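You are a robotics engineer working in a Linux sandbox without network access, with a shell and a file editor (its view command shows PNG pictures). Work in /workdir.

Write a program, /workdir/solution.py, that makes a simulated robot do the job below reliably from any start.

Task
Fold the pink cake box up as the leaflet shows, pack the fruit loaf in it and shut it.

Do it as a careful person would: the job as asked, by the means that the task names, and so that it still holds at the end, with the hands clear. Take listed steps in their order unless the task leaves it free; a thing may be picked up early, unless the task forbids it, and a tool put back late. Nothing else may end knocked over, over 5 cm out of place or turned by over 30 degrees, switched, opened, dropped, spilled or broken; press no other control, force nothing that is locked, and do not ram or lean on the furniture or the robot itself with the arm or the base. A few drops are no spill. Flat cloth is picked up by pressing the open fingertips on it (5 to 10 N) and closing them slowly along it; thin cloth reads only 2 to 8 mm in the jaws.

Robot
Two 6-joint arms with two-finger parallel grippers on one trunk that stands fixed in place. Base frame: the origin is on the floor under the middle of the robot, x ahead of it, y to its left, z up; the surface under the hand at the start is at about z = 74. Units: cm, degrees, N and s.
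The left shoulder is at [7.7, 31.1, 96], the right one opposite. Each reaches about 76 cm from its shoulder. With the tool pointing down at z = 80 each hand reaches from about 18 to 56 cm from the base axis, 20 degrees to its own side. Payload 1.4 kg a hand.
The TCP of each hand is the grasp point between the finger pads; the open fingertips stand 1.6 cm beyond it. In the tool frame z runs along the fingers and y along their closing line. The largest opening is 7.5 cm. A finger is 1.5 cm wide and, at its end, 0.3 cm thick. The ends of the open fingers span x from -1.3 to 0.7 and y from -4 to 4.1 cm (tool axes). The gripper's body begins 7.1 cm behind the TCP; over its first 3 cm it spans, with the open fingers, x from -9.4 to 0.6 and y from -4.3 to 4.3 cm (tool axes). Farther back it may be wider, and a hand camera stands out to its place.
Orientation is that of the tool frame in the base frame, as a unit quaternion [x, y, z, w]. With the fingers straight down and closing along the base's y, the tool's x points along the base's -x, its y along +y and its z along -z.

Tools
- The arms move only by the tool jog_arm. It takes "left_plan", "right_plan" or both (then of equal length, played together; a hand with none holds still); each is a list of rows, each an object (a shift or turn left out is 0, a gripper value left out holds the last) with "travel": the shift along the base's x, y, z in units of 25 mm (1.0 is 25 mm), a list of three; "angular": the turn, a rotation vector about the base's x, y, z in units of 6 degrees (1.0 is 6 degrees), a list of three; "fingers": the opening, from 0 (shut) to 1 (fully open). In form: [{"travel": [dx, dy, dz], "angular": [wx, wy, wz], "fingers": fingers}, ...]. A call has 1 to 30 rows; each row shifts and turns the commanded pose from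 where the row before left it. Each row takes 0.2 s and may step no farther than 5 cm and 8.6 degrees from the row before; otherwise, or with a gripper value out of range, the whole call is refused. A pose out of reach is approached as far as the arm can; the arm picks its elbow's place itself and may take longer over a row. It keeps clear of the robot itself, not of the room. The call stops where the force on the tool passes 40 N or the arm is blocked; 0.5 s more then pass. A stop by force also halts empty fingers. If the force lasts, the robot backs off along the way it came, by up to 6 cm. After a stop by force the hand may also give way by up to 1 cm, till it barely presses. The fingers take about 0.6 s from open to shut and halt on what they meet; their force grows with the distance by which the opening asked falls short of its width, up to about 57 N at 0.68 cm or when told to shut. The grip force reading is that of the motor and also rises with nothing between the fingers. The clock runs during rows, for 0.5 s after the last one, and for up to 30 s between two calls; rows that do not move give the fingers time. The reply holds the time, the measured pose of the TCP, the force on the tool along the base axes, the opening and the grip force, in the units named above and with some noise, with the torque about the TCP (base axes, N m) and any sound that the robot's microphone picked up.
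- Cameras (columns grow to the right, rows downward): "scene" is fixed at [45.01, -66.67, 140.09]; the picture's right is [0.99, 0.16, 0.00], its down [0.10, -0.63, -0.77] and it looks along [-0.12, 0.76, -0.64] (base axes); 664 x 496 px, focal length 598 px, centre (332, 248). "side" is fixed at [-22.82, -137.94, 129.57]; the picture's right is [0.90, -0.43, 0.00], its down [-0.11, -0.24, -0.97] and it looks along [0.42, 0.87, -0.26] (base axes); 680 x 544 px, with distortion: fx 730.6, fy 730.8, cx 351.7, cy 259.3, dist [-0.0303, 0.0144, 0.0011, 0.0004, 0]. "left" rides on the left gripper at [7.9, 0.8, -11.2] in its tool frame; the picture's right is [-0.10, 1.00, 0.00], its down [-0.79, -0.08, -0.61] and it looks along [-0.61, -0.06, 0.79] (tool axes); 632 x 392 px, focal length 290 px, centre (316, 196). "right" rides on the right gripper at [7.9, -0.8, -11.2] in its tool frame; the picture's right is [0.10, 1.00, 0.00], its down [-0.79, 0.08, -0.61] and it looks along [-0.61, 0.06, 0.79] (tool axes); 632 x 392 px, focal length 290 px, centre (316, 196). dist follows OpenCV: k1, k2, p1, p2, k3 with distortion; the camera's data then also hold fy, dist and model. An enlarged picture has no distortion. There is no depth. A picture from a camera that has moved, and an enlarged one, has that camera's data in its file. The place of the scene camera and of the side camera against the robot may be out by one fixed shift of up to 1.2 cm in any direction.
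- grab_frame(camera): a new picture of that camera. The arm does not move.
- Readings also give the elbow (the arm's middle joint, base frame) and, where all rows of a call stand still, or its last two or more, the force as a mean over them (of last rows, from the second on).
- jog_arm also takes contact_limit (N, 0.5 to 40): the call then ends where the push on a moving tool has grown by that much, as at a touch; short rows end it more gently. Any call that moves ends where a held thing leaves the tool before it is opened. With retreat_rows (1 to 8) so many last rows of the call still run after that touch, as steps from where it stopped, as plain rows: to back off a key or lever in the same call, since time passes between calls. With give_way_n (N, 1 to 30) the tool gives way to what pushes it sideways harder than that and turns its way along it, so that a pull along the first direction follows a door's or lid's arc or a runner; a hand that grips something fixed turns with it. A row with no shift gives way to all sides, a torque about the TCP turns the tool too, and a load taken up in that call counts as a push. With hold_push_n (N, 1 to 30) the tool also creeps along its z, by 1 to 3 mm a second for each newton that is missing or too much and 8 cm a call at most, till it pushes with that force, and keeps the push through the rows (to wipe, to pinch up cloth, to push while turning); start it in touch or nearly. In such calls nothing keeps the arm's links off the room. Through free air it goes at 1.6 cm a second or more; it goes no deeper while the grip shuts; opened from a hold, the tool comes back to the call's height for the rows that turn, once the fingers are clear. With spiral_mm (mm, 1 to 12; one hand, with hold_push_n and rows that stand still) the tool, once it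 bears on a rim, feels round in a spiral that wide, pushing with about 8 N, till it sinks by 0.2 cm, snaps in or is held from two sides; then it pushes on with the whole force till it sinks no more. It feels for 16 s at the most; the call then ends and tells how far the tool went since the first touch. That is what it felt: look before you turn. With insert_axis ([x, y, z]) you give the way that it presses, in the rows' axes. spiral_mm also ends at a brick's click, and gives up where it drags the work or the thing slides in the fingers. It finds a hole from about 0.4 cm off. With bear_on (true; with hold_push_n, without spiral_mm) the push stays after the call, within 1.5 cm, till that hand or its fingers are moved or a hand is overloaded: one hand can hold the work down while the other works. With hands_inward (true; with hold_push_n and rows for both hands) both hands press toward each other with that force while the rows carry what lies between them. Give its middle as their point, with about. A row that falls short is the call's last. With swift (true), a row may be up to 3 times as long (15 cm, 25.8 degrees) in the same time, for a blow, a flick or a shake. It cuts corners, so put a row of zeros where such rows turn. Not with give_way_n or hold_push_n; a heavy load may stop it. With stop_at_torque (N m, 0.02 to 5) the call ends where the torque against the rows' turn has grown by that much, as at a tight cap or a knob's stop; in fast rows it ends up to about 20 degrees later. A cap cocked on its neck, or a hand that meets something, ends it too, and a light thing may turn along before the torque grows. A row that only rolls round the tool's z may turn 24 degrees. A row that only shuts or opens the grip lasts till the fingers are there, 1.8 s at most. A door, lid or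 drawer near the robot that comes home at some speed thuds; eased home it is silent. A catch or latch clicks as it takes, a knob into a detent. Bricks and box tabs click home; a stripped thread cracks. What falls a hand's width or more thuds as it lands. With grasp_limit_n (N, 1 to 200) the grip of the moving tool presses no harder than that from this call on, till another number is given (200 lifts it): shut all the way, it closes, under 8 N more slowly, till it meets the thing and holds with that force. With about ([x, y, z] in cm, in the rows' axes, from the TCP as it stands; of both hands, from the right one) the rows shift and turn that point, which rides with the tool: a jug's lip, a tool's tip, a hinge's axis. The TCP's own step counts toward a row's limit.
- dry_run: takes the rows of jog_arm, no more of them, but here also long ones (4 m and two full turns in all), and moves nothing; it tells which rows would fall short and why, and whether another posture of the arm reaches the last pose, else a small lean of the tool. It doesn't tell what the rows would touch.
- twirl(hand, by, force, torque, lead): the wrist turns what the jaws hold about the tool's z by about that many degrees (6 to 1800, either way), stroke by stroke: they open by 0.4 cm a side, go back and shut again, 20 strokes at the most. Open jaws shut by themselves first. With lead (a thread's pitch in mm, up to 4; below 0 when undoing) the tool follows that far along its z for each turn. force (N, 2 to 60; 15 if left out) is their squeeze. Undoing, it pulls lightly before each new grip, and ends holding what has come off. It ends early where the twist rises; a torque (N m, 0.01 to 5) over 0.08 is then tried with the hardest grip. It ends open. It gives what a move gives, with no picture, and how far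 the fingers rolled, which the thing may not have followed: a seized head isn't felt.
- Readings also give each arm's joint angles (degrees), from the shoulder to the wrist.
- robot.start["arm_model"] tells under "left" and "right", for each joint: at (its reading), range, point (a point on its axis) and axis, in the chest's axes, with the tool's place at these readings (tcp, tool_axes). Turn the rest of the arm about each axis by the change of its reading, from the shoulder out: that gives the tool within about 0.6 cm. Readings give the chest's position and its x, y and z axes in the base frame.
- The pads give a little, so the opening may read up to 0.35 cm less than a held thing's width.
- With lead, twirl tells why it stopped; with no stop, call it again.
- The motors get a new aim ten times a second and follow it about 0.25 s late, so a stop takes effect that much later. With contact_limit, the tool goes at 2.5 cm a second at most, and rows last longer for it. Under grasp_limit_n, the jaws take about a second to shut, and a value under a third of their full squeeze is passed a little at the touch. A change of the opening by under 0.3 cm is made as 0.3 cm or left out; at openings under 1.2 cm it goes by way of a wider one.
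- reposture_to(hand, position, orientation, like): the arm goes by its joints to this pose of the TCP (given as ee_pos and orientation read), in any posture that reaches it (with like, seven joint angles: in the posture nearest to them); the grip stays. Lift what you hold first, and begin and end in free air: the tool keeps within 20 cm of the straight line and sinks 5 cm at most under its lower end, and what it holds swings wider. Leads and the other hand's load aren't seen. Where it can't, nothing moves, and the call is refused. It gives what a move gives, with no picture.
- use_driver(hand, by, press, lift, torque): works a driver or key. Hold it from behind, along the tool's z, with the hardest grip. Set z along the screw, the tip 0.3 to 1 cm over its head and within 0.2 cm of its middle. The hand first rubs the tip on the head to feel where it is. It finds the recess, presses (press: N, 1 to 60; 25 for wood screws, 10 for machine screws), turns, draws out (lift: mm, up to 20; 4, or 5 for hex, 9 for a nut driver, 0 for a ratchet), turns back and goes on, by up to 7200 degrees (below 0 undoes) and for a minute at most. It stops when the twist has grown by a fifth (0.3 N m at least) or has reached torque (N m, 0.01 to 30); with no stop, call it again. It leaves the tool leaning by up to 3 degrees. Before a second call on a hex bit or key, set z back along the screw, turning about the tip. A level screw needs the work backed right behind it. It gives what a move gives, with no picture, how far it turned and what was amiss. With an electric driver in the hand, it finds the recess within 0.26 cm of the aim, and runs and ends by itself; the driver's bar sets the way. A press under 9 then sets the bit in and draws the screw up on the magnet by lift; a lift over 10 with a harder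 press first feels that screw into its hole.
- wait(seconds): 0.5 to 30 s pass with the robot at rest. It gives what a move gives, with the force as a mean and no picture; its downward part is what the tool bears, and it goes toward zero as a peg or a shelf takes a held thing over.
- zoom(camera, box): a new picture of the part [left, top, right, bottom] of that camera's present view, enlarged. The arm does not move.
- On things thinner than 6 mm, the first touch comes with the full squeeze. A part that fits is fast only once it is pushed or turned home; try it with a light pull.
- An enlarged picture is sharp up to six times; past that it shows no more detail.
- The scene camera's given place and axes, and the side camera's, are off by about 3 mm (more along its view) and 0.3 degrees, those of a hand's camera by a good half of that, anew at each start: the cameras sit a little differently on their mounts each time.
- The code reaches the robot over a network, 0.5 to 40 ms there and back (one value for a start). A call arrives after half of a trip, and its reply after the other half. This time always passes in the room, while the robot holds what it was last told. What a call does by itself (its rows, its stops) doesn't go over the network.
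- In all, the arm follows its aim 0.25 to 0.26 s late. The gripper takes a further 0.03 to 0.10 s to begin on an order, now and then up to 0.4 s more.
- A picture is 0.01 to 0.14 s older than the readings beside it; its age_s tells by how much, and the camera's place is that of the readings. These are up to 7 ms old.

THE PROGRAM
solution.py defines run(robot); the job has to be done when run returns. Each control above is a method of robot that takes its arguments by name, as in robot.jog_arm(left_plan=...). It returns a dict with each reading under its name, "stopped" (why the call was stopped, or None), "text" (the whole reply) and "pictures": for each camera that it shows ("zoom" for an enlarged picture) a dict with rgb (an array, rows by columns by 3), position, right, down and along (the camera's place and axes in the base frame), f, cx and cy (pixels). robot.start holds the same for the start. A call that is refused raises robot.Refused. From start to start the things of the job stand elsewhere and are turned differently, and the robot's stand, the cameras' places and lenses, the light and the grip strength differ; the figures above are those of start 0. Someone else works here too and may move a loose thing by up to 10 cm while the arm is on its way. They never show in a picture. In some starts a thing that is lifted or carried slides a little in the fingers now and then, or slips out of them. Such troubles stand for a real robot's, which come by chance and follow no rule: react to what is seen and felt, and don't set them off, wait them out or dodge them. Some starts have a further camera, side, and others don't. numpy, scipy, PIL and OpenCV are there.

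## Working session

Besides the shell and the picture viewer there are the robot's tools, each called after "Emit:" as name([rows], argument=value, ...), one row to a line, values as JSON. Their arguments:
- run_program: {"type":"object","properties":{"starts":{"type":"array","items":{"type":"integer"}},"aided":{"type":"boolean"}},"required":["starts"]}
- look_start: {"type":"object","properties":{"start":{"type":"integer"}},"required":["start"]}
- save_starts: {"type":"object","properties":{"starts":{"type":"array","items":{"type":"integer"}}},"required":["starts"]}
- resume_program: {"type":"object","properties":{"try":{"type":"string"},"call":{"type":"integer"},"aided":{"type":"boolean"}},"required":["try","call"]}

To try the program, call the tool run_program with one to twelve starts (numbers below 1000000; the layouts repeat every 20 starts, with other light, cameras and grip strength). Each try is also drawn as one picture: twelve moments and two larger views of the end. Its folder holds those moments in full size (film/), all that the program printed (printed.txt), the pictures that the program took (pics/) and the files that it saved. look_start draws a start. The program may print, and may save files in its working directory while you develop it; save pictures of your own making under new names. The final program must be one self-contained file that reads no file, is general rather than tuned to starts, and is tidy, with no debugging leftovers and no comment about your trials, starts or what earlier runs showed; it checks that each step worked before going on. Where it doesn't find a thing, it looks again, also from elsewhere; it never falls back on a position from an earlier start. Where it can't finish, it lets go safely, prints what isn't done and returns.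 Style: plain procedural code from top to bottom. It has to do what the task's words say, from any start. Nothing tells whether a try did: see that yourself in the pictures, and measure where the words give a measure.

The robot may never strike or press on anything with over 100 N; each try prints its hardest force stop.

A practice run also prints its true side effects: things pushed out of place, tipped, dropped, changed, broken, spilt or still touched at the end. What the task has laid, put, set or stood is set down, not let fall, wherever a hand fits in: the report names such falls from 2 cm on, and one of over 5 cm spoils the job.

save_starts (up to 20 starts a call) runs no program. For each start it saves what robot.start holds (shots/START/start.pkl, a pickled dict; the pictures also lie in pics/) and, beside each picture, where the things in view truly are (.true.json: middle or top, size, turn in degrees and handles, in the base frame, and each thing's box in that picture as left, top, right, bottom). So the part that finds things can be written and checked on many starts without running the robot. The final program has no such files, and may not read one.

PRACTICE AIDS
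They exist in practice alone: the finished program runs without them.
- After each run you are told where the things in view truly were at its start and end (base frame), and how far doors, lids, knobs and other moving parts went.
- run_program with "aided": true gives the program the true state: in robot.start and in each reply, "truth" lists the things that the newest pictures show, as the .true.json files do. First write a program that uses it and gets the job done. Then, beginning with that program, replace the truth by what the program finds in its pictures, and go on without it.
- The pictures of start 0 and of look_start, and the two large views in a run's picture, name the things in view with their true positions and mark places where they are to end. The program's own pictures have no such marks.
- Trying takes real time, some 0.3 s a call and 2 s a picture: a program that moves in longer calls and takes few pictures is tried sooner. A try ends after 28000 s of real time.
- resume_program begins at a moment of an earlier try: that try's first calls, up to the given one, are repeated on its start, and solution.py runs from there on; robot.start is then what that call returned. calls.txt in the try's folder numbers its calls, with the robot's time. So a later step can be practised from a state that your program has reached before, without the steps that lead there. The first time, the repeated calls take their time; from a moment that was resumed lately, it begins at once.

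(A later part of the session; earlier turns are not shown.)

```bash
cd /workdir && cat src/task.py
```

```text
# ---------------------------------------------------------------- handling the box

DOWN = np.array([0.0, 0.0, -1.0])
FOR_SIDES, FOR_FRONT, FOR_BACK, FOR_LID = (39, -0.5, -90), (37.5, -5, 0), (36, -11, 0), (33, -2.3, -3)
FOR_BACK_EAR = {-1: (41, -9, -2), 1: FOR_BACK}
FOR_WING = {-1: (48.5, -10, 18), 1: (37, -13, 31)}
JAWS = 5.0


def other(hand):
    return HANDS[hand == 'left']


def named(part, s):
    return part + ('R' if s > 0 else 'L')


def cos(deg):
    return np.cos(np.radians(deg))


def sin(deg):
    return np.sin(np.radians(deg))


def require(fact, trouble):
    if not fact:
        raise Failed(trouble)


def opening(hand):
    return S['reading'][hand + '_width']


def swing(hand, x, y):
    """The azimuth from the hand's shoulder to a place."""
    foot = S['arm'][hand]['point'][0]
    return np.degrees(np.arctan2(y - foot[1], x - foot[0]))


def sided(s, point, facing, lean=0.0, toward=0.0, **options):
    """hand_at for the box's right side (s = 1), or its mirror image for the left (s = -1)."""
    if s < 0:
        point, facing, toward = np.array(point, float) * [-1, 1, 1], 180 - facing, 180 - toward
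    return hand_at(point, facing, lean, toward, **options)


def over(x, y, z, facing=180.0, lean=0.0, toward=0.0):
    """hand_at in the base frame."""
    return hand_at([x, y, z], facing, lean, toward, frame=pose(p=[0, 0, TABLE + CARD / 2]))


def aside(hand):
    return over(30, 24 if hand == 'left' else -28, 15)


def pinch_card(hand, what):
    grip(4, **{hand: 0})
    require(opening(hand) > 0.08, 'the fingers missed ' + what)


def press(hand, T, force):
    """Holds the card down with the shut fingertips."""
    move({hand: raised(T, 0.6)}, 6, free=True)
    move({hand: [T, T]}, 3, push={hand: [0 * DOWN, force * DOWN]})


def let_go(hand, dz):
    T = S['aim'][hand]
    move({hand: [T, raised(T, dz)]}, 8)
    loosen((0.3, 1))


def is_at(place, slack=1.0):
    return np.linalg.norm(S['x'][:2] - place[:2]) < slack and abs(wrap(S['x'][2] - place[2])) < 3 * slack


def find_box(views=(), **ranges):
    """Looks for the box from above, with all cameras, and from other places if it isn't seen."""
    if views and locate_box(views):
        return
    high = 5 * (angle('back') > 15 or 'back' in ranges)
    for x, y, z in ((32, np.clip(S['x'][1], -5, 8), 16), (27, 2, 20), (30, 12, 16), (37, -3, 16)):
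        travel({'left': over(x - high, y + 14, max(z, 16 + high), 180, 3 * high, 120), 'right': over(x, y - 14 - high, z)}, z + high)
        if locate_box([grab(name) for name in S['robot'].start['pictures']], **ranges):
            return
    raise Failed('the box is not to be seen')


def drag(tracks, force=11.0):
    """Presses shut fingertips on the card and draws it along: {hand: points on the table}."""
    paths = {h: [over(*p, CARD, 155 if h == 'left' else 180) for p in t] for h, t in tracks.items()}
    travel({h: raised(p[0], 1.7) for h, p in paths.items()}, 9, width={h: 0 for h in tracks})
    move({h: [p[0], p[0]] for h, p in paths.items()}, 3, push={h: [0 * DOWN, force * DOWN] for h in tracks})
    pushes = {}
    for h, t in tracks.items():
        d = np.diff(t, axis=0)
        pull = np.c_[0.56 * d / np.maximum(np.linalg.norm(d, axis=1), 0.05)[:, None], -np.ones(len(d))] * force
        pushes[h] = np.vstack([pull[0], pull])
    move(paths, 7, push=pushes)
    move({h: [p[-1], p[-1], raised(p[-1], 4)] for h, p in paths.items()}, 8,
         push={h: [force / 2 * DOWN, 0 * DOWN, 0 * DOWN] for h in tracks})


def place_blank():
    """Drags the flat blank to where both hands can work on it, turning it where it is clear of the things around."""
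    middle = np.array([0, 3.0, 0])
    for attempt in range(12):
        if is_at(FOR_SIDES, 1 + 0.1 * attempt):
            return
        centre, here, yaw = S['x'][:2].copy(), apply(box(), middle)[:2], S['x'][2]
        spin = wrap(FOR_SIDES[2] - yaw)
        there = apply(box_frame(*FOR_SIDES), middle)[:2] if abs(spin) < 35 else np.array([38.0, 2] if spin > 0 else [37.0, -1])
        if np.linalg.norm(centre - [38, 1]) > 8:
            hand = 'left' if centre[1] > 0 else 'right'
            start, spin = centre + [np.clip(31 - centre[0], 0, 6), 0], 0.0
            shift = np.array([min(38 - centre[0], 41 - start[0]), np.clip(centre[1], -3, 2) - centre[1]])
            there = here + shift
            travel({other(hand): aside(other(hand))})
            drag({hand: np.linspace(start, start + shift / 0.9, 5)})
        else:
            spin = np.clip(spin, -50, 50)
            lead, steps = np.radians(spin / 0.8), np.linspace(0, 1, 7)[:, None]
            spokes = (centre - here) @ [1, 1j] + 2.5 + np.array([10.5j, -10.5j]) * np.exp(-0.5j * lead)
            drag({h: here + steps * (there - here) / 0.85 + (spoke * np.exp(1j * lead * steps)).view(float)
                  for h, spoke in zip(HANDS, spokes)})
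        S['x'][:3] = *(there - turn([0, 0, 1], yaw + spin)[:2, :2] @ middle[:2]), yaw + spin
        find_box()
    raise Failed('the blank does not come to the working place')


def slide_held(hand, *stops):
    """Slides the gripped box through places (x, y, yaw) on the table."""
    hold = np.linalg.inv(box()) @ S['aim'][hand]
    stops = np.vstack([[*S['x'][:2], stops[0][2] + wrap(S['x'][2] - stops[0][2])], stops])
    move({hand: [box_frame(*p) @ hold for a, b in zip(stops, stops[1:]) for p in np.linspace(a, b, 5)[1:]]}, 8, free=True)
    settle(hand)
    S['x'][:3] = stops[-1]
    loosen((0.6, 3))


def carry_by_side(s, *stops):
    """Takes the box by the top of a side and slides it through places."""
    hand = 'right' if s > 0 else 'left'

    def at(z):
        return sided(s, [7.65 + 4.5 * cos(angle(named('side', s))), -2, z], -90)
    travel({hand: at(8), other(hand): aside(other(hand))}, 9, width={hand: 3})
    look(hand)
    move({hand: [at(7.5), at(3.8)]}, 6, free=True)
    pinch_card(hand, 'the side')
    slide_held(hand, *stops)
    grip(**{hand: 3})
    move({hand: at(9)}, 8, free=True)
    look(hand)


def on_wall(z):
    return hand_at([-2.6, -4.75, z], 180)


def hold_front(place=None):
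    """Grips the finished front wall with the right hand and brings the box to a place."""
    if not 0.6 < opening('right') < 1.2 or S['width']['right'] > 0:
        travel({'right': on_wall(8)}, 8, width={'right': 3})
        look('right')
        move({'right': [on_wall(7.5), on_wall(3.4)]}, 6, free=True)
        settle('right')
        grip(4, right=0)
        require(0.6 < opening('right') < 1.2, 'the fingers missed the front wall')
        loosen((0.2, 1))
    if place and not is_at(place):
        if angle('back') > 15:
            travel({'left': over(31, 16, 19, 180, 12, 120)}, 19)
        slide_held('right', place)
        look('right')


def leave_front():
    grip(right=3)
    move({'right': [on_wall(8), hand_at([-2.6, -21, 12], 180)]}, 12, free=True)


# ---------------------------------------------------------------- the leaflet's steps

def survey(**ranges):
    travel({'right': sided(1, [12, -4, 14], -85), 'left': sided(-1, [12, -4, 14], -85)})
    look('left', 'right', **ranges)


def ready_for_sides():
    standing = [s for s in (1, -1) if angle(named('side', s)) > 70]
    if not is_at(FOR_SIDES, 1 if S['again'] else 2.2):
        carry_by_side(standing[0], FOR_SIDES) if standing else place_blank()


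def holding_base(s, z):
    return sided(s, [-2.8, -3, z], -87, 21, 200)


def lift_side(s, hand, holder):
    """Breaks a flat side's crease: the pad of an open finger bears on the cut edge and carries it up by friction,
    while the other hand holds the base down."""
    ref = TIP - [0, 2 * s, 0]

    def at(x, z):
        return sided(s, [7.65 + x, -3.4, z], -90, 15, 0, ref=ref)
    travel({holder: holding_base(s, 7), hand: at(5.95, 7)}, 8, width={holder: 0, hand: 4})
    look('left', 'right')
    move({holder: holding_base(s, 2), hand: at(5.95, 2)}, 8, free=True)
    press(holder, holding_base(s, 0.25), 21)
    out, held = s * box()[:3, 0], S['push'][holder]
    move({hand: [at(5.95, 0)] * 2}, 3, push={hand: [0 * DOWN, 4 * DOWN]}, ref=ref)
    move({hand: at(5.3, 0), holder: S['aim'][holder]}, 1, push={hand: 3 * DOWN - 16 * out, holder: held + 7.3 * out}, ref=ref)
    path, forces = [], []
    for a in np.linspace(0, 60, 11)[1:]:
        along, normal = cos(a) * out - sin(a) * DOWN, -sin(a) * out - cos(a) * DOWN
        path.append(at(5.3 * cos(a) + 0.1 * sin(a), CARD / 2 + 5.3 * sin(a) - 0.1 * cos(a)))
        forces.append(-np.interp(a, [24, 60], [16, 11]) * along + np.interp(a, [0, 12, 30], [0, 2.6, 5]) * normal)
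    move({hand: path}, 3, push={hand: forces}, ref=ref, rest=10)
    move({hand: at(5.3, 5.3), holder: S['aim'][holder]}, push={holder: held}, ref=ref)


def fold_side(s):
    """Lifts a side, pushes it well past upright and holds it there, so that it springs back to upright."""
    name, hand = named('side', s), 'right' if s > 0 else 'left'
    holder = other(hand)

    def at(x, z):
        return sided(s, [x, -3, z], -90, 40, 0) @ hinge(TIP, [0, 1, 0], -20)
    if angle(name) > 76:
        return
    ready_for_sides()
    if angle(name) < 14:
        lift_side(s, hand, holder)
    else:
        travel({holder: holding_base(s, 2), hand: at(14.2, 4.5)}, 8, width={holder: 0, hand: 0})
        press(holder, holding_base(s, 0.25), 22)
    move({hand: [at(14.2, 4.5), at(14.2, 0.9)]}, width={hand: 0}, free=True)
    turns = (11, 25, 45, 65, 85, 105, 122, 133, 139)
    arc = [at(7.65 + r * cos(a), CARD / 2 + r * sin(a)) for a, r in zip(turns, np.interp(turns, [85, 139], [4.1, 3.3]))]
    move({hand: arc}, 7, push={hand: [np.interp(a, [11, 45, 105, 139], [0, 2, 2, 10]) * box()[:3, :3] @ [-s * sin(a), 0, cos(a)] for a in turns]})
    wait(12)
    move({hand: arc[-2:3:-1] + [at(10.5, 6.5)]}, 8)
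    expect(6, **{name: 85, named('fear', s): -6, named('bear', s): -6})
    let_go(holder, 6)
    survey(**{name: (0, 110)})
    require(angle(name) > 76, 'the side stays at %.0f degrees' % angle(name))


def fold_front_ear(s):
    """Takes a front ear by its top and turns it in, past square, as it springs back."""
    name, hand = named('fear', s), 'right' if s > 0 else 'left'
    holder, now = other(hand), angle(name)

    def at(a, z=3.4, place=None):
        place = a if place is None else place
        return sided(s, [7.65 - 3.7 * sin(place), -4.82 - 3.7 * cos(place), z], 90 - a, 25, 90 - a)

    def spot(z):
        return sided(s, [-3.1, 9.4, z], -108, 17, 194)
    if now > 74:
        return
    ready_for_sides()
    first = max(now, next((a for a in range(30, 70, 3) if reaches(hand, at(a - 3, 8, 0), at(a - 3, 3.4, a))), 70))
    travel({holder: spot(7), hand: at(first, 7.5, now)}, 8, width={holder: 0, hand: 7.5})
    look('left', 'right')
    move({holder: spot(2), hand: at(first, 7, now)}, 8, free=True)
    press(holder, spot(0.25), 16)
    move({hand: at(first, place=now)}, 6, free=True)
    move({hand: at(first)}, 3, width={hand: 1.5})
    pinch_card(hand, 'the ear')
    move({hand: [at(a) for a in np.linspace(first, 150, 11)[1:]]}, 5)
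    wait(8)
    move({hand: [at(a) for a in np.linspace(150, 90, 6)[1:]]}, 6)
    grip(**{hand: 2})
    expect(6, **{name: 88})
    move({hand: at(90, 8)}, 8)
    let_go(holder, 6)
    travel({holder: sided(s, [-12, 2, 14], -95)})
    survey(**{name: (-40, 110)})
    require(angle(name) > 74, 'the ear stays at %.0f degrees' % angle(name))


def turn_to_front():
    if not is_at(FOR_FRONT, 1 if S['again'] else 2):
        carry_by_side(1, *[p for p in ((35, -5, -80), (33, -6, -15)) if p[2] > wrap(S['x'][2])], FOR_FRONT)
    require(is_at(FOR_FRONT, 2), 'the box slipped in the fingers')


def pusher(y, z, width=0.0, lean=40.0):
    """The pose in which the inner fingertip is at this place before the front wall, the hand leaning outward."""
    return hand_at([-2.6, y, z], 180, lean, -90, TIP + [0, width / 2, 0])


def tipped(deg):
    """The box's frame when it is tipped forward over its front crease."""
    return box() @ hinge([0, -5.2, -CARD / 2], [1, 0, 0], deg)


def crease_front():
    """Tips the tray forward by an ear, which bends the front crease against the table and leaves the front wall raised."""
    def at(z):
        return hand_at([-4.2, -4.82, z], 180)
    turn_to_front()
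    travel({'right': at(8), 'left': aside('left')}, 9, width={'right': 3})
    look('right')
    move({'right': [at(7.5), at(2.8)]}, 6, free=True)
    pinch_card('right', 'the ear')
    path = [tipped(deg) @ np.linalg.inv(box()) @ S['aim']['right'] for deg in np.linspace(0, 55, 6)]
    move({'right': path}, 8, push={'right': 8 * DOWN})
    wait(4)
    move({'right': path[-2::-1]}, 8, push={'right': np.outer([6, 4, 2, 1, 0], DOWN)})
    grip(right=2)
    move({'right': [at(8), at(10)]}, 8, free=True)
    expect(6, front=25)
    loosen((0.5, 2))


def roll_front():
    """Pushes the front wall upright, then rolls the inner wall over with one finger while the other backs the wall.
    The finger pushes close to the two creases, so that the strip between them bends over first."""
    def roll(a, top, r, lean, force):
        y = -5.15 + 0.68 * sin(top) + r * sin(a) - CARD / 2 * cos(a)
        z = 5.44 + 0.68 * cos(top) + r * cos(a) + CARD / 2 * sin(a)
        width = (y + 5.3) / cos(lean) + np.interp(a, [90, 135], [1, 0])
        move({'right': pusher(y, z, width, lean)}, 2, width={'right': width},
             push={'right': force * box()[:3, :3] @ [0, max(0, cos(a)), -sin(a)]})
        expect(4, front=90, top=top, inner=a - top)

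    def spot(z):
        return hand_at([-3, 2.9, z], 180, 35, 95)
    travel({'left': spot(7), 'right': pusher(-18, 8)}, 10, width={'left': 0, 'right': 0})
    look('left', 'right', front=(0, 70))
    require(angle('front') > 14, 'the front wall stays flat')
    move({'left': spot(1.5), 'right': pusher(-17, 2.5)}, 8, free=True)
    press('left', spot(0.25), 20)
    move({'right': [pusher(-5.15 - r * cos(a), r * sin(a)) for a, r in ((22, 8), (50, 7.6), (70, 7.5), (91, 7.5))]}, 6)
    for step in ((30, 19, 2.4, 40, 10), (55, 44, 2.4, 36, 10), (80, 69, 2.5, 32, 10), (100, 87, 2.6, 28, 12)):
        roll(*step)
    let_go('left', 1)
    move({'left': [hand_at([-3, 7, 7], 180, 33, 95), hand_at([-3, 16, 10], 180)]}, free=True)
    for step in ((118, 88, 2.6, 18, 13), (135, 88, 2.7, 8, 11), (150, 88, 3.2, 0, 8), (152, 88, 4.3, 0, 6), (155, 88, 5.3, 0, 5)):
        roll(*step)
    move({'right': pusher(-3.3, 0.3, 3.0, 0)}, 2, width={'right': 3.0}, push={'right': 6 * DOWN})
    require(tip('right')[2] < 2, 'the inner wall does not roll over')


def lock_front():
    """Squeezes the double wall gently, till the tabs find their slots, then presses on its top till both have clicked."""
    for _ in range(4):
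        if tip('right')[2] > 2:
            travel({'right': on_wall(7.5)}, 7.5, width={'right': 5})
            move({'right': [on_wall(3), on_wall(0.3)]}, 6, width={'right': [5, 3]}, free=True)
        move({'right': on_wall(1.3)}, 2, width={'right': 2.0})
        for width in (1.65, 1.3, 0.95, 0.6, 1.3, 3):
< truncated lines 359-407 >
...rn hand_at([-7.5, 12, 21], 180, 17, 105)


def survey_lid(**ranges):
    travel({'left': above_lid()}, 20, width={'left': 7.5})
    look('left', 'right', **ranges)


def raise_back():
    """Tips the tray up by its front wall, so that the left hand gets under the lid and can push the back wall upright."""
    def behind(tip_by, a, r):
        return hand_at(apply(np.linalg.inv(box()) @ tipped(tip_by), [-2, 5.15 + r * cos(a), r * sin(a)]), 180, 55, 111)
    if angle('back') > 32:
        return
    hold_front(FOR_BACK)
    hold = np.linalg.inv(box()) @ S['aim']['right']
    travel({'left': hand_at([-2, 14, 8], 180, 55, 111)}, 8, width={'left': 0})
    move({'left': hand_at([-2, 27, 8], 180, 55, 111)}, 18, free=True)
    move({'right': [tipped(t) @ hold for t in (0, 10, 20, 30, 38)]}, 8, free=True)
    steps = ((38, -22, 19), (38, -8, 16), (28, 14, 16), (14, 36, 15.5), (0, 60, 14), (0, 75, 11), (0, 88, 9), (0, 97, 9))
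    move({'right': [tipped(t) @ hold for t, _, _ in steps], 'left': [behind(*step) for step in steps]}, 8)
    wait(8)
    move({'left': [behind(0, 70, 11), behind(0, 40, 15), behind(0, 25, 20)]}, 8)
    grip(right=3)
    move({'right': on_wall(8)}, 8, free=True)
    expect(5, back=47)
    loosen((0.5, 2), lid=2)
    survey_lid(back=(0, 70), lid=(0, 70))
    require(angle('back') > 32, 'the back wall stays at %.0f degrees' % angle('back'))


def fold_wing(s):
    """Grips a wing's front edge and rolls it far over, so that it springs back to square."""
    name = named('wing', s)

    def at(back, wing, y=16.3):
        F = panel_frames(box(), {'back': back, 'lid': angle('lid'), name: wing})[name]
        return hand_at([3.3, 0, CARD / 2], 180, 5, 0, frame=F @ pose([[s, 0, 0], [0, 0, 1], [0, -s, 0]], [7.22 * s, y, 0]))
    if angle(name) > 85:
        return
    hold_front(FOR_WING[s])
    first, last = max(angle(name), 12), 158 if angle(name) < 40 else 164
    travel({'left': at(angle('back'), first, 23)}, 20, width={'left': 5})
    look('left', 'right')
    back = angle('back')
    move({'left': [at(back, first, 23), at(back, first)]}, 6, free=True)
    pinch_card('left', 'the wing')
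    move({'left': [at(back - 3, a) for a in np.linspace(first, last, 14)[1:]]}, 6)
    wait(8)
    move({'left': [at(back - 3, a) for a in np.linspace(last, 92, 6)[1:]]}, 6)
    grip(left=3)
    move({'left': at(back - 3, 92, 24)}, 8, free=True)
    expect(5, flap=-5, **{name: 92})
    loosen((0.3, 1), back=4)
    survey_lid(back=(20, 60), **{name: (0, 110)})
    require(angle(name) > 85, 'the wing stays at %.0f degrees' % angle(name))


def fold_flap():
    """Grips the flap and folds it just past square: it has to keep its spring, which holds the lid shut."""
    def at(back, flap, r=1.3):
        F = panel_frames(box(), {'back': back, 'lid': angle('lid'), 'flap': flap})['flap']
        return hand_at([-1, 0, r + CARD / 2], 180, 12, 180, frame=F @ pose(turn([1, 0, 0], -90), [0, 19.8, 0]))
    if angle('flap') > 48:
        return
    hold_front(FOR_LID)
    first = max(angle('flap'), 0)
    travel({'left': at(angle('back'), first, 6.5)}, 18, width={'left': 6})
    look('left', 'right')
    back = angle('back')
    move({'left': [at(back, first, 6.5), at(back, first)]}, 6, free=True)
    pinch_card('left', 'the flap')
    leave_front()
    move({'left': [at(*p) for p in np.linspace((back, first), (24, 113), 10)[1:]]}, 6)
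    wait(8)
    move({'left': [at(*p) for p in np.linspace((24, 113), (back, 66), 5)[1:]]}, 6)
    grip(left=3)
    move({'left': at(back, 66, 7)}, 8, free=True)
    expect(5, flap=65)
    loosen((1, 3), back=3)
    travel({'left': above_lid()}, 20, width={'left': 7.5})
    travel({'right': on_wall(10)}, 10)
    look('left', 'right', back=(20, 60), flap=(0, 90))
    require(angle('flap') > 48, 'the flap stays at %.0f degrees' % angle('flap'))


def on_lid(back, lid, y, z, slant, finger, tilt):
    """The left hand's pose with one fingertip at a place (y, z) in the lid's frame. The fingers slant against the lid,
    and the hand tilts toward the robot."""
    F, ref = panel_frames(box(), {'back': back, 'lid': lid})['lid'], TIP + [0.6, finger, 0]
    return hand_at([0, y, z], 180, 90 + slant, 90, ref, F) @ hinge(ref, [0, 1, 0], -tilt)


def on_flap(back, lid, flap, r, tilt, slant=90.0):
    """The pose of the left hand, opened to JAWS, with one fingertip on the flap, r from its crease, and the other on the
    lid, or off it where the slant is limited."""
    y, z = 19.8 + r * cos(flap) + CARD / 2 * sin(flap), CARD / 2 * (1 - cos(flap)) + r * sin(flap)
    return on_lid(back, lid, y, z, min(slant, np.degrees(np.arccos(z / JAWS))), -JAWS / 2, tilt)


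def watching():
    return hand_at([-3, -16.5, 5], 183, 48, -87)


def shut_lid():
    """Takes the corner of lid and flap between the open fingers, bends the flap in, brings it down inside the front wall
    and presses the lid home. The flap is bent as little as will do, since only its spring holds the lid shut;
    the right camera follows the box, which may slide meanwhile."""
    def bring(turned, flap, r):
        back = min(np.interp(turned, [back0 + lid0, 90 + 1.3 * lid0], [back0, 90]), np.interp(turned, [136, 145], [90, 86]))
        force, along = np.interp(flap, [65, 112], [0.8, 3]), min(turned, 118)
        move({'left': on_flap(back, turned - back, flap, r, tilt, 0.4 * turned + 5)}, 4,
             push={'left': box()[:3, 1:3] @ [-force * cos(along), -force * sin(along)]})
        expect(6, back=back, lid=turned - back, flap=flap)
        if turned > 130:
            settle('left', within=0.2)
        else:
            loosen((0.2, 1))
            attempt(look, 'right')
    if angle('back') + angle('lid') > 172:
        return
    if not is_at(FOR_LID, 1.5):
        hold_front(FOR_LID)
        leave_front()
    tilt = next((t for t in range(15, 30, 2) if reaches('left', on_flap(86, 66, 111, 3.3, t - 3))), 30)
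    travel({'right': watching()}, 10, width={'right': 7.5})
    if angle('lid') < 15:
        travel({'left': above_lid()}, 20)
        travel({'left': raised(on_flap(86, 66, 111, 3.3, tilt), 1)}, 18)
        look('left', 'right')
    survey_lid()
    back0, lid0, flap0 = angle('back'), angle('lid'), angle('flap')
    travel({'left': on_flap(back0, lid0, flap0 - 45, 4.8, tilt, 22)}, 18, width={'left': JAWS})
    move({'left': on_flap(back0, lid0, flap0 - 4, 3.6, tilt, 0.4 * (back0 + lid0) + 5)}, 4, free=True)
    for turned in (56, 66, 78, 92, 107, 122):
        if turned > back0 + lid0 + 5:
            bring(turned, min(flap0 + 1.3 * (turned - back0 - lid0), 95), 3.6)
    for turned, flap, r in ((136, 101, 3.6), (145, 110, 3.6), (152, 111, 3.3), (159, 111, 2.8)):
        bring(turned, flap + 6 * S['again'], r)
    require(tool('left')[2, 3] - S['aim']['left'][2, 3] < 0.6, 'the flap stands on the front wall')
    path = [on_lid(88, turned - 88, 14.7, 0, slant, 3.5, tilt) for turned, slant in ((163, 70), (165, 86), (173, 95), (182, 104))]
    move({'left': path}, 3, width={'left': 7}, push={'left': np.outer([3, 3.5, 6, 10], DOWN)}, ref=TIP + [0.6, 3.5, 0])
    wait(8)
    let_go('left', 9)
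    expect(3, back=88, lid=92, flap=88)
    loosen((0.6, 2))
    survey_lid(back=(20, 92), lid=(0, 96))
    require(angle('back') + angle('lid') > 172, 'the lid does not stay shut')


# ---------------------------------------------------------------- the loaf

PARKING = (50.0, -25.5)


def find_loaf():
    """Where the loaf lies (x, y, yaw), by the camera that shows it best; the hands look about for it if none does."""
    for x, y in ((None, None), (33, -18), (28, -2), (30, -32), (42, -24)):
        if x:
            travel({'right': over(x, y, 17), 'left': aside('left')}, 17)
        seen = [see_loaf(grab(name)) for name in S['robot'].start['pictures'] if name != 'left' or x]
        seen = min(filter(None, seen), key=lambda s: s[3], default=None)
        if seen and seen[3] < 5:
            return seen[:3]
    raise Failed('the loaf is not to be seen')


def loaf_frame(x, y, yaw, z=0.0):
    return pose(turn([0, 0, 1], yaw), [x, y, TABLE + CARD / 2 + z])


def take_loaf(x, y, yaw):
    """Goes over the loaf, looking till it lies still between the open fingers, and grips it lightly across its middle.
    Returns where it lies and the hand's pose in that frame."""
    for _ in range(6):
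        home = swing('right', x, y) + 180
        yaw = home + (yaw - home + 90) % 180 - 90
        holds = [hand_at([0.6, 0, 0.8 + 0.03 * lean], 0, lean, home - yaw, frame=pose(p=[0, 0, CARD / 2])) for lean in range(0, 40, 5)]
        hold = next((H for H in holds if reaches('right', *(loaf_frame(x, y, yaw, z) @ H for z in (0, 9)))), holds[-1])
        travel({'right': loaf_frame(x, y, yaw, 7) @ hold}, 8.5, width={'right': 7.5})
        settle('right')
        seen = see_loaf(grab('right')) or (*find_loaf(), 9)
        spin = (seen[2] - yaw + 90) % 180 - 90
        moved = np.hypot(seen[0] - x, seen[1] - y) + abs(spin) / 10
        x, y, yaw = seen[0], seen[1], yaw + spin
        if moved < 1.5 and seen[3] < 3:
            break
    else:
        raise Failed('the loaf is not seen clearly')
    move({'right': [loaf_frame(x, y, yaw, z) @ hold for z in (4, 0)]}, 6, free=True)
    settle('right')
    grip(9, right=0, grasp_limit_n=3.5)
    holding_loaf()
    return (x, y, yaw), hold


def holding_loaf():
    S['loaded'] = 3 < opening('right') < 5.8
    require(S['loaded'], 'the loaf is not in the fingers')


def put_loaf(T, width):
    holding_loaf()
    move({'right': T}, 5, free=True)
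    grip(4, right=width, grasp_limit_n=200)
    S['loaded'] = False
    move({'right': raised(T, 8)}, 7, free=True)


def park_loaf():
    """Sets the loaf down at the far right, clear of the folding."""
    place = find_loaf()
    if np.hypot(place[0] - PARKING[0], place[1] - PARKING[1]) < 2.5:
        return
    (x, y, yaw), hold = take_loaf(*place)
    upright = hold[2, 2] < -0.999
    goal = (*PARKING, 180 if upright else yaw + swing('right', *PARKING) - swing('right', x, y))
    move({'right': [loaf_frame(x, y, yaw, 1.3) @ hold, loaf_frame(*goal, 1.3) @ hold]}, 8, free=True)
    put_loaf(loaf_frame(*goal, 0.1) @ hold, 7.5)
    seen = see_loaf(grab('right'))
    require(seen and np.hypot(seen[0] - PARKING[0], seen[1] - PARKING[1]) < 3, 'the loaf is not where it was put')


def loaf_is_in():
    travel({'right': hand_at([0, 0, 9.5], 180)}, 9, width={'right': 7.5})
    seen = see_loaf(look('right')[0], CARD)
    if not seen:
        return False
    x, y, _ = apply(np.linalg.inv(box()), [*seen[:2], TABLE])
    return abs(x) < 2.3 and abs(y) < 2.2 and seen[3] < 4


def pack_loaf():
    """Carries the loaf low to the box, lifts it over the front wall and sets it down inside."""
    def inside(z):
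        return loaf_frame(*apply(box(), [0, 0.1, 0])[:2], S['x'][2] + 180, z) @ hold
    if not is_at(FOR_LID, 4):
        hold_front(FOR_LID)
        leave_front()
    travel({'left': aside('left')}, 19)
    if S['again'] and loaf_is_in():
        return
    (x, y, yaw), hold = take_loaf(*find_loaf())
    near = loaf_frame(x, y, yaw, 1.5) @ hold
    if apply(np.linalg.inv(box()), [x, y, TABLE])[1] < -12:
        lifted, near = near, loaf_frame(*apply(box(), [1, -11.5, 0])[:2], S['x'][2] + 180, 1.5) @ hold
        move({'right': [lifted, near]}, 8, free=True)
        holding_loaf()
    move({'right': [raised(near, 5.5), inside(7)]}, 8, free=True)
    settle('right')
    put_loaf(inside(0.4), 5.7)
    require(loaf_is_in(), 'the loaf does not lie in the box')


# ---------------------------------------------------------------- the job

def clear_hands():
    """Sets down what is carried, opens the fingers and draws both hands back."""
    for hand in HANDS:
        take_over(hand)
    if S['loaded']:
        drop = max(0.0, apply(tool('right'), TIP)[2] - TABLE - 1.2)
        attempt(move, {'right': raised(S['aim']['right'], -drop)}, 3, contact_limit=10)
        S['loaded'] = False
    attempt(grip, 4, grasp_limit_n=200, **{h: min(opening(h) + 2, 7.5) for h in HANDS})
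    for hand in HANDS:
        for shift in (-3 * S['aim'][hand][:3, 2], -3 * S['aim'][hand][:3, 2], -4 * DOWN, -4 * DOWN):
            if apply(S['aim'][hand], TIP)[2] < TABLE + 17:
                attempt(move, {hand: pose(p=shift) @ S['aim'][hand]}, 8)
        attempt(anchor, hand)


def attempt(action, *arguments, **options):
    """Does an action; returns what went wrong, or None."""
    try:
        action(*arguments, **options)
    except (Failed, S['robot'].Refused) as trouble:
        return str(trouble) or 'the robot refused'


def begin():
    pictures = S['robot'].start['pictures']
    for hand in HANDS:
        calibrate_mount(hand, pictures[hand])
    find_box([view_of(name, pic) for name, pic in pictures.items()])
    for hand in HANDS:
        S['aim'][hand] = tool(hand)


# What each step is called, what does it, and the creases that it moves with the ranges that they may then be in.
STEPS = [('find the blank', begin, (), {}),
         ('put the loaf aside', park_loaf, (), {}),
         ('place the blank', place_blank, (), {}),
         ('fold the right side up', fold_side, (1,), {'sideR': (0, 110)}),
         ('fold the left side up', fold_side, (-1,), {'sideL': (0, 110)}),
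         ('turn the right front ear in', fold_front_ear, (1,), {'fearR': (-40, 110)}),
         ('turn the left front ear in', fold_front_ear, (-1,), {'fearL': (-40, 110)}),
         ('fold and lock the front wall', fold_front, (), {'front': (0, 92), 'top': (0, 92), 'inner': (0, 112)}),
         ('turn the left back ear in', fold_back_ear, (-1,), {'bearL': (-40, 120)}),
         ('turn the right back ear in', fold_back_ear, (1,), {'bearR': (-40, 120)}),
         ('fold the back wall up', raise_back, (), {'back': (0, 70), 'lid': (0, 70)}),
         ('fold the left wing in', fold_wing, (-1,), {'back': (20, 60), 'wingL': (0, 110)}),
         ('fold the right wing in', fold_wing, (1,), {'back': (20, 60), 'wingR': (0, 110)}),
         ('fold the flap in', fold_flap, (), {'back': (20, 60), 'flap': (-12, 90)}),
         ('pack the loaf', pack_loaf, (), {}),
         ('shut the lid', shut_lid, (), {'back': (20, 92), 'lid': (0, 96), 'flap': (20, 100)})]


def do_step(action, arguments, ranges):
    """Does a step, with a fresh look and a new try when it goes wrong. Returns the last trouble, or None."""
    S['again'] = False
    trouble = attempt(action, *arguments)
    for _ in range(4):
        if not trouble:
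            break
        S['again'] = True
        clear_hands()
        trouble = attempt(find_box, **ranges) or attempt(action, *arguments)
    return trouble


def run(robot):
    start_estimate()
    start_motion(robot)
    for k, (what, *step) in enumerate(STEPS):
        trouble = do_step(*step)
        if trouble:
            clear_hands()
            print('Could not %s: %s. Not done: %s.' % (what, trouble, ', '.join(s[0] for s in STEPS[k:])))
            return
    print('The box is folded, packed and shut.')
```

```bash
cd /workdir && cat src/move.py src/dev.py
```

```text
# ---------------------------------------------------------------- moving the arms

TIP = np.array([0.0, 0.0, 1.6])
STIFFNESS = np.array([80.0, 80, 80, 10, 10, 10])


class Failed(Exception):
    """A step can't be done."""


def start_motion(robot):
    r = robot.start
    S.update(robot=robot, reading=r, arm={h: load_arm(r, h) for h in HANDS}, width={h: r[h + '_width'] for h in HANDS},
             lag={h: np.array([[0.45, 1.6, 1.1, 1.1, 0.45, 0.6], [-0.45, -1.9, -1.3, -1.3, -0.45, -0.6]]) for h in HANDS},
             clicks=0, loaded=False, again=False, command={}, goal={}, aim={}, way={}, run={}, push={}, strain={})
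    for h in HANDS:
        take_over(h)


def joints(hand):
    return inverse(S['arm'][hand], read_pose(S['reading'], hand), read_joints(S['reading'], hand))[0]


def take_over(hand):
    """Starts the hand's command afresh from where it stands."""
    S['command'][hand], S['goal'][hand] = joints(hand), joints(hand)
    S['aim'][hand], S['way'][hand], S['run'][hand] = tool(hand), np.zeros(6), np.zeros(6)
    S['push'][hand], S['strain'][hand] = np.zeros(3), np.zeros(6)


def anchor(hand):
    """Tells the robot a free hand's command as a whole pose: after a stop, rows would start from a pose that isn't known."""
    T, r = forward(S['arm'][hand], S['command'][hand]), S['reading']
    S['reading'] = S['robot'].reposture_to(hand=hand, position=T[:3, 3].tolist(), like=list(r[hand + '_joint angles']),
                                           orientation=Rot.from_matrix(T[:3, :3]).as_quat().tolist())


def strain(hand, q, force, ref):
    """By how many degrees the soft joints must be led for a point of the hand to push with a force."""
    T, J, _ = forward(S['arm'][hand], q, True)
    torque = np.degrees(J[:3]).T @ force + J[3:].T @ np.cross(T[:3, :3] @ ref, force)
    return np.degrees(torque / 100 / STIFFNESS)


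def solve(hand, T, q):
    """The joint readings at which the hand truly has this pose, or None."""
    arm = S['arm'][hand]
    for _ in range(3):
        last = q
        q, miss = inverse(arm, nudged(T, -error_basis(hand, q) @ S['x'][ERROR_AT[hand]]), q)
        if np.abs(q - last).max() < 1:
            break
    room = np.minimum(q - arm['range'][:, 0], arm['range'][:, 1] - q)
    return q if miss < 0.01 and (room > [3, 3, 8, 3, 3, 3]).all() else None


def between(A, B, t):
    return pose(Rot.from_rotvec(t * rotvec(B[:3, :3] @ A[:3, :3].T), degrees=True).as_matrix() @ A[:3, :3],
                A[:3, 3] + t * (B[:3, 3] - A[:3, 3]))


def rows_between(hand, start, end, count=None):
    """The equal rows from one joint command to another; as few as the step limits allow unless a count is given."""
    A, B = forward(S['arm'][hand], start), forward(S['arm'][hand], end)
    shift, spin = B[:3, 3] - A[:3, 3], rotvec(B[:3, :3] @ A[:3, :3].T)
    n = count or int(max(np.linalg.norm(shift) / 4.8, np.linalg.norm(spin) / 8.4)) + 1
    return [{'travel': (shift / n / 2.5).tolist(), 'angular': (spin / n / 6).tolist()} for _ in range(n)]


def send(commands, widths, **options):
    """Plays joint commands ({hand: list}) and finger openings ({hand: list}) as rows.
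    The robot stops whenever card or cake leaves a grip, or a soft arm sways about its aim; then the rest is played
    and the caller checks the outcome."""
    count, done, stops = len(next(iter(commands.values()))), 0, 0
    commands = {h: commands.get(h, [S['command'][h]] * count) for h in HANDS}
    while done < count:
        rows, steps, last = {h: [] for h in HANDS}, [], dict(S['command'])
        for i in range(done, count):
            n = max(len(rows_between(h, last[h], commands[h][i])) for h in HANDS)
            if steps and len(steps) + n > 30:
                break
            for h in HANDS:
                fingers = {'fingers': float(np.clip(widths[h][i] / 7.5, 0, 1))} if h in widths else {}
                rows[h] += [{**row, **fingers} for row in rows_between(h, last[h], commands[h][i], n)]
                last[h] = commands[h][i]
            steps += [i] * n
        r = S['reading'] = S['robot'].jog_arm(left_plan=rows['left'], right_plan=rows['right'], **options)
        S['clicks'] += sum(line.count('click') for line in r['text'].splitlines() if line.startswith('heard'))
        trouble = r['stopped'] or next((k + ': ' + str(r[k]) for k in r if 'out of reach' in k), None)
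        if not trouble:
            S['command'], done = last, steps[-1] + 1
            continue
        row = re.search(r'row (\d+)', trouble)
        done = steps[min(int(row[1]), len(steps)) - 1 if row else -1]
        behind = max(np.linalg.norm(forward(S['arm'][h], commands[h][done])[:3, 3] - r[h + '_ee_pos']) for h in HANDS)
        if 'left the tool' in trouble and stops < 6 or 'was blocked;' in trouble and behind < 2.5 and not stops:
            S['command'], stops = {h: joints(h) for h in HANDS}, stops + 1
        else:
            for h in HANDS:
                take_over(h)
            raise Failed(trouble)
    S['width'].update({h: w[-1] for h, w in widths.items()})


def follow(goals, widths=None, strains=None, free=False, rest=1, **options):
    """Leads the arms through joint goals, each command ahead of its goal by the joint's friction."""
    commands, widths = {}, {h: list(w) + [w[-1]] * rest for h, w in (widths or {}).items()}
    for h, path in goals.items():
        commands[h], c = [], S['command'][h]
        for q, lead in zip(path, strains[h] if strains else np.zeros((len(path), 6))):
            d = q - S['goal'][h]
            give = d + 0.05 * (lead - S['strain'][h])
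            way = np.where(np.abs(give) > 0.01, np.sign(give), S['way'][h])
            c = np.where(way == S['way'][h], c + d - S['strain'][h], q + np.where(way > 0, *S['lag'][h])) + lead
            S['strain'][h] = lead
            S['run'][h] = np.where(way == S['way'][h], S['run'][h], 0) + np.abs(d)
            S['goal'][h], S['way'][h] = q, way
            commands[h].append(c)
        commands[h] += [c] * rest
    send(commands, widths, **options)
    for h in goals if free else ():
        lead = S['command'][h] - joints(h)
        for j in np.nonzero(S['run'][h] > 1.5)[0]:
            lag = S['lag'][h][int(S['way'][h][j] < 0)]
            lag[j] += 0.4 * np.clip(lead[j] - lag[j], -1, 1)


def move(paths, speed=12.0, width=None, push=None, ref=TIP, **options):
    """Moves the hands together along straight lines through true poses ({hand: pose or list})."""
    paths = {h: [S['aim'][h]] + (p if isinstance(p, list) else [p]) for h, p in paths.items()}
    goals, widths = {h: [] for h in paths}, {h: [] for h in width or {}}
    opening = {h: [S['width'][h]] + list(np.broadcast_to(w, len(paths[h]) - 1)) for h, w in (width or {}).items()}
    forces = {h: np.vstack([S['push'][h], np.broadcast_to((push or {}).get(h, np.zeros(3)), (len(p) - 1, 3))])
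              for h, p in paths.items()}
    strains = {h: [] for h in paths}
    for k in range(len(next(iter(paths.values()))) - 1):
        far = max(max(np.linalg.norm(p[k + 1][:3, 3] - p[k][:3, 3]) / (0.2 * speed), np.linalg.norm(forces[h][k + 1] - forces[h][k]) / 4,
                      np.linalg.norm(rotvec(p[k + 1][:3, :3] @ p[k][:3, :3].T)) / min(7.0, 1.2 * speed)) for h, p in paths.items())
        n = max(1, int(far + 0.999))
        for h, p in paths.items():
            for t in np.arange(1, n + 1) / n:
                q = solve(h, between(p[k], p[k + 1], t), goals[h][-1] if goals[h] else S['goal'][h])
                if q is None:
                    raise Failed('the %s hand does not reach %s' % (h, p[k + 1][:3, 3].round(1)))
                goals[h].append(q)
                strains[h].append(strain(h, q, forces[h][k] + t * (forces[h][k + 1] - forces[h][k]), ref))
                if h in widths:
                    widths[h].append(opening[h][k] + t * (opening[h][k + 1] - opening[h][k]))
    for h, p in paths.items():
        S['aim'][h], S['push'][h] = p[-1], forces[h][-1]
    follow(goals, widths, strains, **options)


def settle(*hands, within=0.1):
    """Corrects free hands till they are where they are meant to be."""
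    for _ in range(3):
        commands = {}
        for h in hands:
            T, A = tool(h), S['aim'][h]
            if np.linalg.norm(apply(T, TIP) - apply(A, TIP)) > within or np.linalg.norm(rotvec(T[:3, :3] @ A[:3, :3].T)) > 1.2:
                q = solve(h, A, S['goal'][h])
                if q is None:
                    continue
                miss = q - joints(h)
                way = np.where(np.abs(miss) > 0.08, np.sign(miss), S['way'][h])
                c = np.where(way == S['way'][h], S['command'][h] + miss, q + np.where(way > 0, *S['lag'][h]) + S['strain'][h])
                S['goal'][h], S['way'][h], S['run'][h] = q, way, np.zeros(6)
                commands[h] = [c] * 2
        if not commands:
            return
        send(commands, {})


def grip(rest=3, **widths):
    """Sets the openings of hands that stand still. Before a hand opens, its arm stops straining."""
    options = {k: widths.pop(k) for k in list(widths) if k not in HANDS}
    slack = {h: [joints(h)] for h, w in widths.items() if w > S['width'][h]}
    if slack:
        send(slack, {})
    for h in slack:
        S['way'][h], S['strain'][h], S['push'][h] = np.zeros(6), np.zeros(6), np.zeros(3)
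    send({h: [S['command'][h]] * rest for h in widths}, {h: [w] * rest for h, w in widths.items()}, **options)


def posture(hand, T):
    """Joint readings for a pose, whatever the arm's present posture."""
    foot = S['arm'][hand]['point'][0]
    swing = np.degrees(np.arctan2(T[1, 3] - foot[1], T[0, 3] - foot[0]))
    for roll in (0, -80, 80):
        q = solve(hand, T, np.array([swing, 30, 90, 50, 90, roll]))
        if q is not None:
            return q
    return None


def reaches(hand, *poses):
    return all(posture(hand, T) is not None for T in poses)


def travel(targets, height=8.0, width=None, speed=18.0):
    """Takes free hands up, over at a height above the table (or as high as they reach), and down to poses."""
    def lifted(hand, T):
        lift = max(0.0, TABLE + height - apply(T, TIP)[2])
        return next((raised(T, dz) for dz in np.linspace(lift, 0, 8) if reaches(hand, raised(T, dz))), T)
    for h, T in targets.items():
        if not reaches(h, T):
            raise Failed('the %s hand does not reach %s' % (h, T[:3, 3].round(1)))
    move({h: lifted(h, S['aim'][h]) for h in targets}, speed, free=True)
    above = {h: lifted(h, T) for h, T in targets.items()}
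    ends = {h: posture(h, T) for h, T in above.items()}
    n = int(max(np.abs((q - S['goal'][h]) / [4, 4, 5, 6, 6, 7]).max() for h, q in ends.items())) + 1
    follow({h: np.linspace(S['goal'][h], q, n + 1)[1:] for h, q in ends.items()},
           {h: np.linspace(S['width'][h], w, n + 1)[1:] for h, w in (width or {}).items()}, free=True)
    S['aim'].update(above)
    if any(not np.allclose(above[h], T) for h, T in targets.items()):
        move(targets, min(speed, 10), free=True)


def wait(seconds):
    S['reading'] = S['robot'].wait(seconds=seconds)


def hand_at(point, facing, lean=0.0, toward=0.0, ref=TIP, frame=None):
    """The tool pose, in the box's frame, with its point ref at the given point (z from the table), its camera side
    turned to the azimuth facing, and its body leaning by lean degrees to the azimuth toward."""
    R = turn([-np.sin(np.radians(toward)), np.cos(np.radians(toward)), 0], lean) @ turn([0, 0, 1], facing) @ np.diag([1.0, -1, -1])
    return (box() if frame is None else frame) @ pose(R, np.asarray(point, float) - [0, 0, CARD / 2] - R @ ref)


def raised(T, dz):
    return pose(p=[0, 0, dz]) @ T


def tip(hand, ref=TIP):
    """Where a point of the hand is, in the box's frame with z from the table."""
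    return apply(np.linalg.inv(box()) @ tool(hand), ref) + [0, 0, CARD / 2]


# ---- dev overlay (never part of the final program)
import pickle, time, sys, os, traceback, contextlib
np.set_printoptions(precision=2, suppress=True, linewidth=200)
NAMES={'front wall':'front','wall top':'top','inner wall':'inner','back wall':'back','lid':'lid','lid flap':'flap','right side':'sideR','left side':'sideL','right lid wing':'wingR','left lid wing':'wingL','right front ear':'fearR','left front ear':'fearL','right back ear':'bearR','left back ear':'bearL'}
DEV={'n':0,'depth':0,'last':{},'box':None,'loaf':None,'truth':{},'snap':(),'views':[],'stop':99,'resume':None,'retry':True,'keep':True}
def things(): return DEV['truth']
def true_angles(): return {NAMES[n[14:]]:t['now'] for n,t in things().items() if n[14:] in NAMES and 'now' in t}
def true_box():
    t=things().get('pink cake box'); return t and np.array([*t['centre'][:2],t['yaw']])
def true_loaf():
    t=things().get('fruit loaf'); return t and np.array([*t['centre'][:2],t['yaw'],t['centre'][2]-TABLE])
def say(tag,*hands):
    r=S['reading']; a=true_angles()
    s='%s #%d t%.0f '%(tag,S['robot'].n,r['clock'])+' '.join('%s %.0f'%(k,v) for k,v in sorted(a.items()) if abs(v-DEV['last'].get(k,0))>1.5)
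    DEV['last'].update({k:v for k,v in a.items() if abs(v-DEV['last'].get(k,0))>1.5})
    if 'lock_front' in tag: s+=' <%.1f %.1f %.1f>'%(a['front'],a['top'],a['inner'])
    if DEV.get('fine'):
        t=things()['pink cake box']; e=(np.array(t['centre'])-box()[:3,3])@box()[:3,:3]
        s=s[:s.index(' t',len(tag))]+' <%.0f %.0f %.0f> e %s tilt %s'%(a['back'],a['lid'],a['flap'],e.round(2),t.get('tilt'))
    for key,now in () if DEV.get('fine') else (('box',true_box()),('loaf',true_loaf())):
        if now is not None and (DEV[key] is None or np.abs((now-DEV[key])*([1,1,0.3,1][:len(now)])).max()>0.25):
            DEV[key]=now; s+=' | %s %s'%(key,now.round(1))
    t=things().get('pink cake box')
    if t and t.get('tilt',0)>3: s+=' tilt %.0f'%t['tilt']
    for h in hands:
        A=S['aim'][h];T=tool(h)
        s+=' | %s tip %s off %s F %s w %.2f'%(h[0],tip(h).round(1),((apply(T,TIP)-apply(A,TIP))@box()[:3,:3]).round(1),(np.array(r[h+'_force'])@box()[:3,:3]).round(0),r[h+'_width'])
    print(re.sub(r'\[ ','[',re.sub(r' +',' ',s)))
def draw(view,x,scale=1):
    im=cv2.resize(view['pic']['rgb'],None,fx=scale,fy=scale,interpolation=cv2.INTER_CUBIC)
    hid=cv2.resize(view['hidden'].astype(np.uint8),im.shape[1::-1])>0
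    im[hid,2]=np.minimum(im[hid,2].astype(int)+50,255)
    R,t,ok=match_outline(view,frames(x),3)
    for r,o in zip(R,ok):
        cv2.circle(im,tuple(np.round(((r[4:6]+0.5)*scale-0.5)*4).astype(int)),5,(0,255,0) if o else (0,80,255),-1,cv2.LINE_AA,2)
    return im
def keep(tag,v,overlay=False):
    DEV['n']+=1
    cv2.imwrite('s%03d_%s.jpg'%(DEV['n'],tag),(draw(v,S['x']) if overlay else v['pic']['rgb'])[:,:,::-1])
def snap(tag,*names,radius=15):
    for n in names: keep(tag+'_'+n,_grab(n,box()[:3,3]+[0,0,3],radius))
def state(): return {k:v for k,v in S.items() if k!='robot'}
class Counted:
    def __init__(s,robot): s._r=robot; s.n=0; s.start=robot.start; s.Refused=robot.Refused; s.take(robot.start)
    def take(s,r): DEV['truth'].update({t['name']:t for t in r.get('truth',[])})
    def __getattr__(s,k):
        f=getattr(s._r,k)
        def g(**kw):
            s.n+=1
            r=f(**kw); s.take(r)
            for l in r['text'].split('\n'):
                if k in('jog_arm','wait') and not l.startswith(('head pan','left_','right_','clock','chest','left joints','right joints','truth','[','{',' ')): print('  NOTE',s.n,l[:160])
            return r
        return g
def where(depth=2):
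    f=sys._getframe(depth)
    while f.f_code.co_name in ('attempt','<listcomp>','<genexpr>','<dictcomp>'): f=f.f_back
    return '%s:%d'%(f.f_code.co_name,f.f_lineno)
def traced(f,hands):
    def g(*a,**k):
        DEV['depth']+=1
        try: return f(*a,**k)
        finally:
            DEV['depth']-=1
            if not DEV['depth']: say(' %s %s'%(f.__name__[0],where()),*hands(a,k))
    return g
move=traced(move,lambda a,k:a[0]); travel=traced(travel,lambda a,k:()); grip=traced(grip,lambda a,k:[h for h in k if h in HANDS]); wait=traced(wait,lambda a,k:()); settle=traced(settle,lambda a,k:a)
_grab,_look,_locate,_see_loaf,_attempt=grab,look,locate_box,see_loaf,attempt
def grab(*a,**k):
    v=_grab(*a,**k); DEV['views'].append(v); return v
def report(tag,views,before,extra):
    b=true_box(); t=true_angles(); e=S['x'][:3]-b if b is not None else np.zeros(3); e[2]=wrap(e[2])
    print('LOOK %d %s #%d agree %s err %s '%(DEV['n']+1,tag,S['robot'].n,' '.join('%d/%d'%tally([v],S['x']) for v in views),e.round(1))+' '.join('%s %.0f/%.0f'%(k,angle(k),v) for k,v in sorted(t.items()) if abs(angle(k)-v)>3.5),'cpu %.1f'%(time.process_time()-DEV['t0']))
    if DEV['keep']:
        pickle.dump({'tag':tag,'before':before,'extra':extra,'truth':(b,t),'arm':S['arm'],'views':[{**{k:v[k] for k in ('name','read','basis') if k in v},'pic':{**v['pic'],'rgb':cv2.imencode('.jpg',v['pic']['rgb'],[1,95,cv2.IMWRITE_JPEG_SAMPLING_FACTOR,cv2.IMWRITE_JPEG_SAMPLING_FACTOR_444])[1]}} for v in views]},open('l%03d.pkl'%(DEV['n']+1),'wb'))
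    for v in views: keep(tag.split(':')[0]+'_'+v['name'],v,True)
def look(*a,**k):
    DEV['views']=[]; before=S['x'].copy(),S['P'].copy(); DEV['t0']=time.process_time(); tag=where()
    try: return _look(*a,**k)
    finally: report(tag,DEV['views'],before,k)
def locate_box(views,**k):
    before=S['x'].copy(),S['P'].copy(); DEV['t0']=time.process_time()
    ok=_locate(views,**k); report('locate:%s'%ok,views,before,k or None); return ok
def see_loaf(view,*a):
    s=_see_loaf(view,*a); t=true_loaf()
    print('LOAF',DEV['n']+1,view['name'],s and np.round(s,1),'err',s and t is not None and np.round([s[0]-t[0],s[1]-t[1],(s[2]-t[2]+90)%180-90],1)); keep('loaf_'+view['name'],view)
    return s
def attempt(action,*a,**k):
    trouble=_attempt(action,*a,**k)
    if trouble:
        print('TROUBLE',action.__name__,a if action.__name__ not in('move','grip') else '',trouble,'#%d'%S['robot'].n)
        if not DEV['retry']: snap('trouble',*[n for n in S['robot'].start['pictures'] if n!='scene']); raise SystemExit
    return trouble
def checkpoint(name):
    pickle.dump((state(),S['robot'].n,S['robot'].start,{k:DEV[k] for k in ('truth','last')}),open('cp_%s.pkl'%name,'wb'))
def restore(robot,path):
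    s,robot.n,robot.start,d=pickle.load(open(path,'rb')); S.update(s); DEV.update(d); S['robot']=robot
def main(robot):
    first=0
    if DEV['resume']:
        path,first=glob_one(robot.start); restore(robot,path)
    else:
        start_estimate(); start_motion(robot)
    for k,(what,*step) in enumerate(STEPS):
        if k<first: continue
        if k>=DEV['stop']: checkpoint(k); print('STOP %d #%d t%.0f'%(k,robot.n,S['reading']['clock'])); break
        checkpoint(k); print('STEP %d %s #%d t%.0f'%(k,what,robot.n,S['reading']['clock']))
        trouble=do_step(*step)
        if trouble:
            clear_hands(); print('GAVE UP',what,trouble); break
    else: print('FINISHED')
    print('END',' '.join('%s %.0f'%kv for kv in sorted(true_angles().items())),'box',true_box(),'loaf',true_loaf(),'t%.0f'%S['reading']['clock'])
def glob_one(start):
    import glob
    best=None
    for log in [f for n in np.atleast_1d(DEV['resume']) for f in glob.glob('/workdir/runs/%03d_*/log.txt'%n)]:
        for m in re.finditer(r'^(?:STEP|STOP) (\d+) .*?t(\d+)$',open(log).read(),re.M):
            if abs(int(m[2])-start['clock'])<6:
                path=log.replace('log.txt','cp_%s.pkl'%m[1]); r=pickle.load(open(path,'rb'))[0]['reading']
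                d=sum(np.abs(np.array(r[h+'_ee_pos'])-start[h+'_ee_pos']).sum() for h in HANDS)+0.001*abs(r['clock']-start['clock'])
                if best is None or d<best[0]: best=d,path,int(m[1])
    print('RESUME',best)
    return best[1:]
def run(robot):
    with open('log.txt','w',buffering=1) as f, contextlib.redirect_stdout(f):
        try: main(Counted(robot))
        except SystemExit: pass
        except Exception: print(traceback.format_exc()[-1200:])
```

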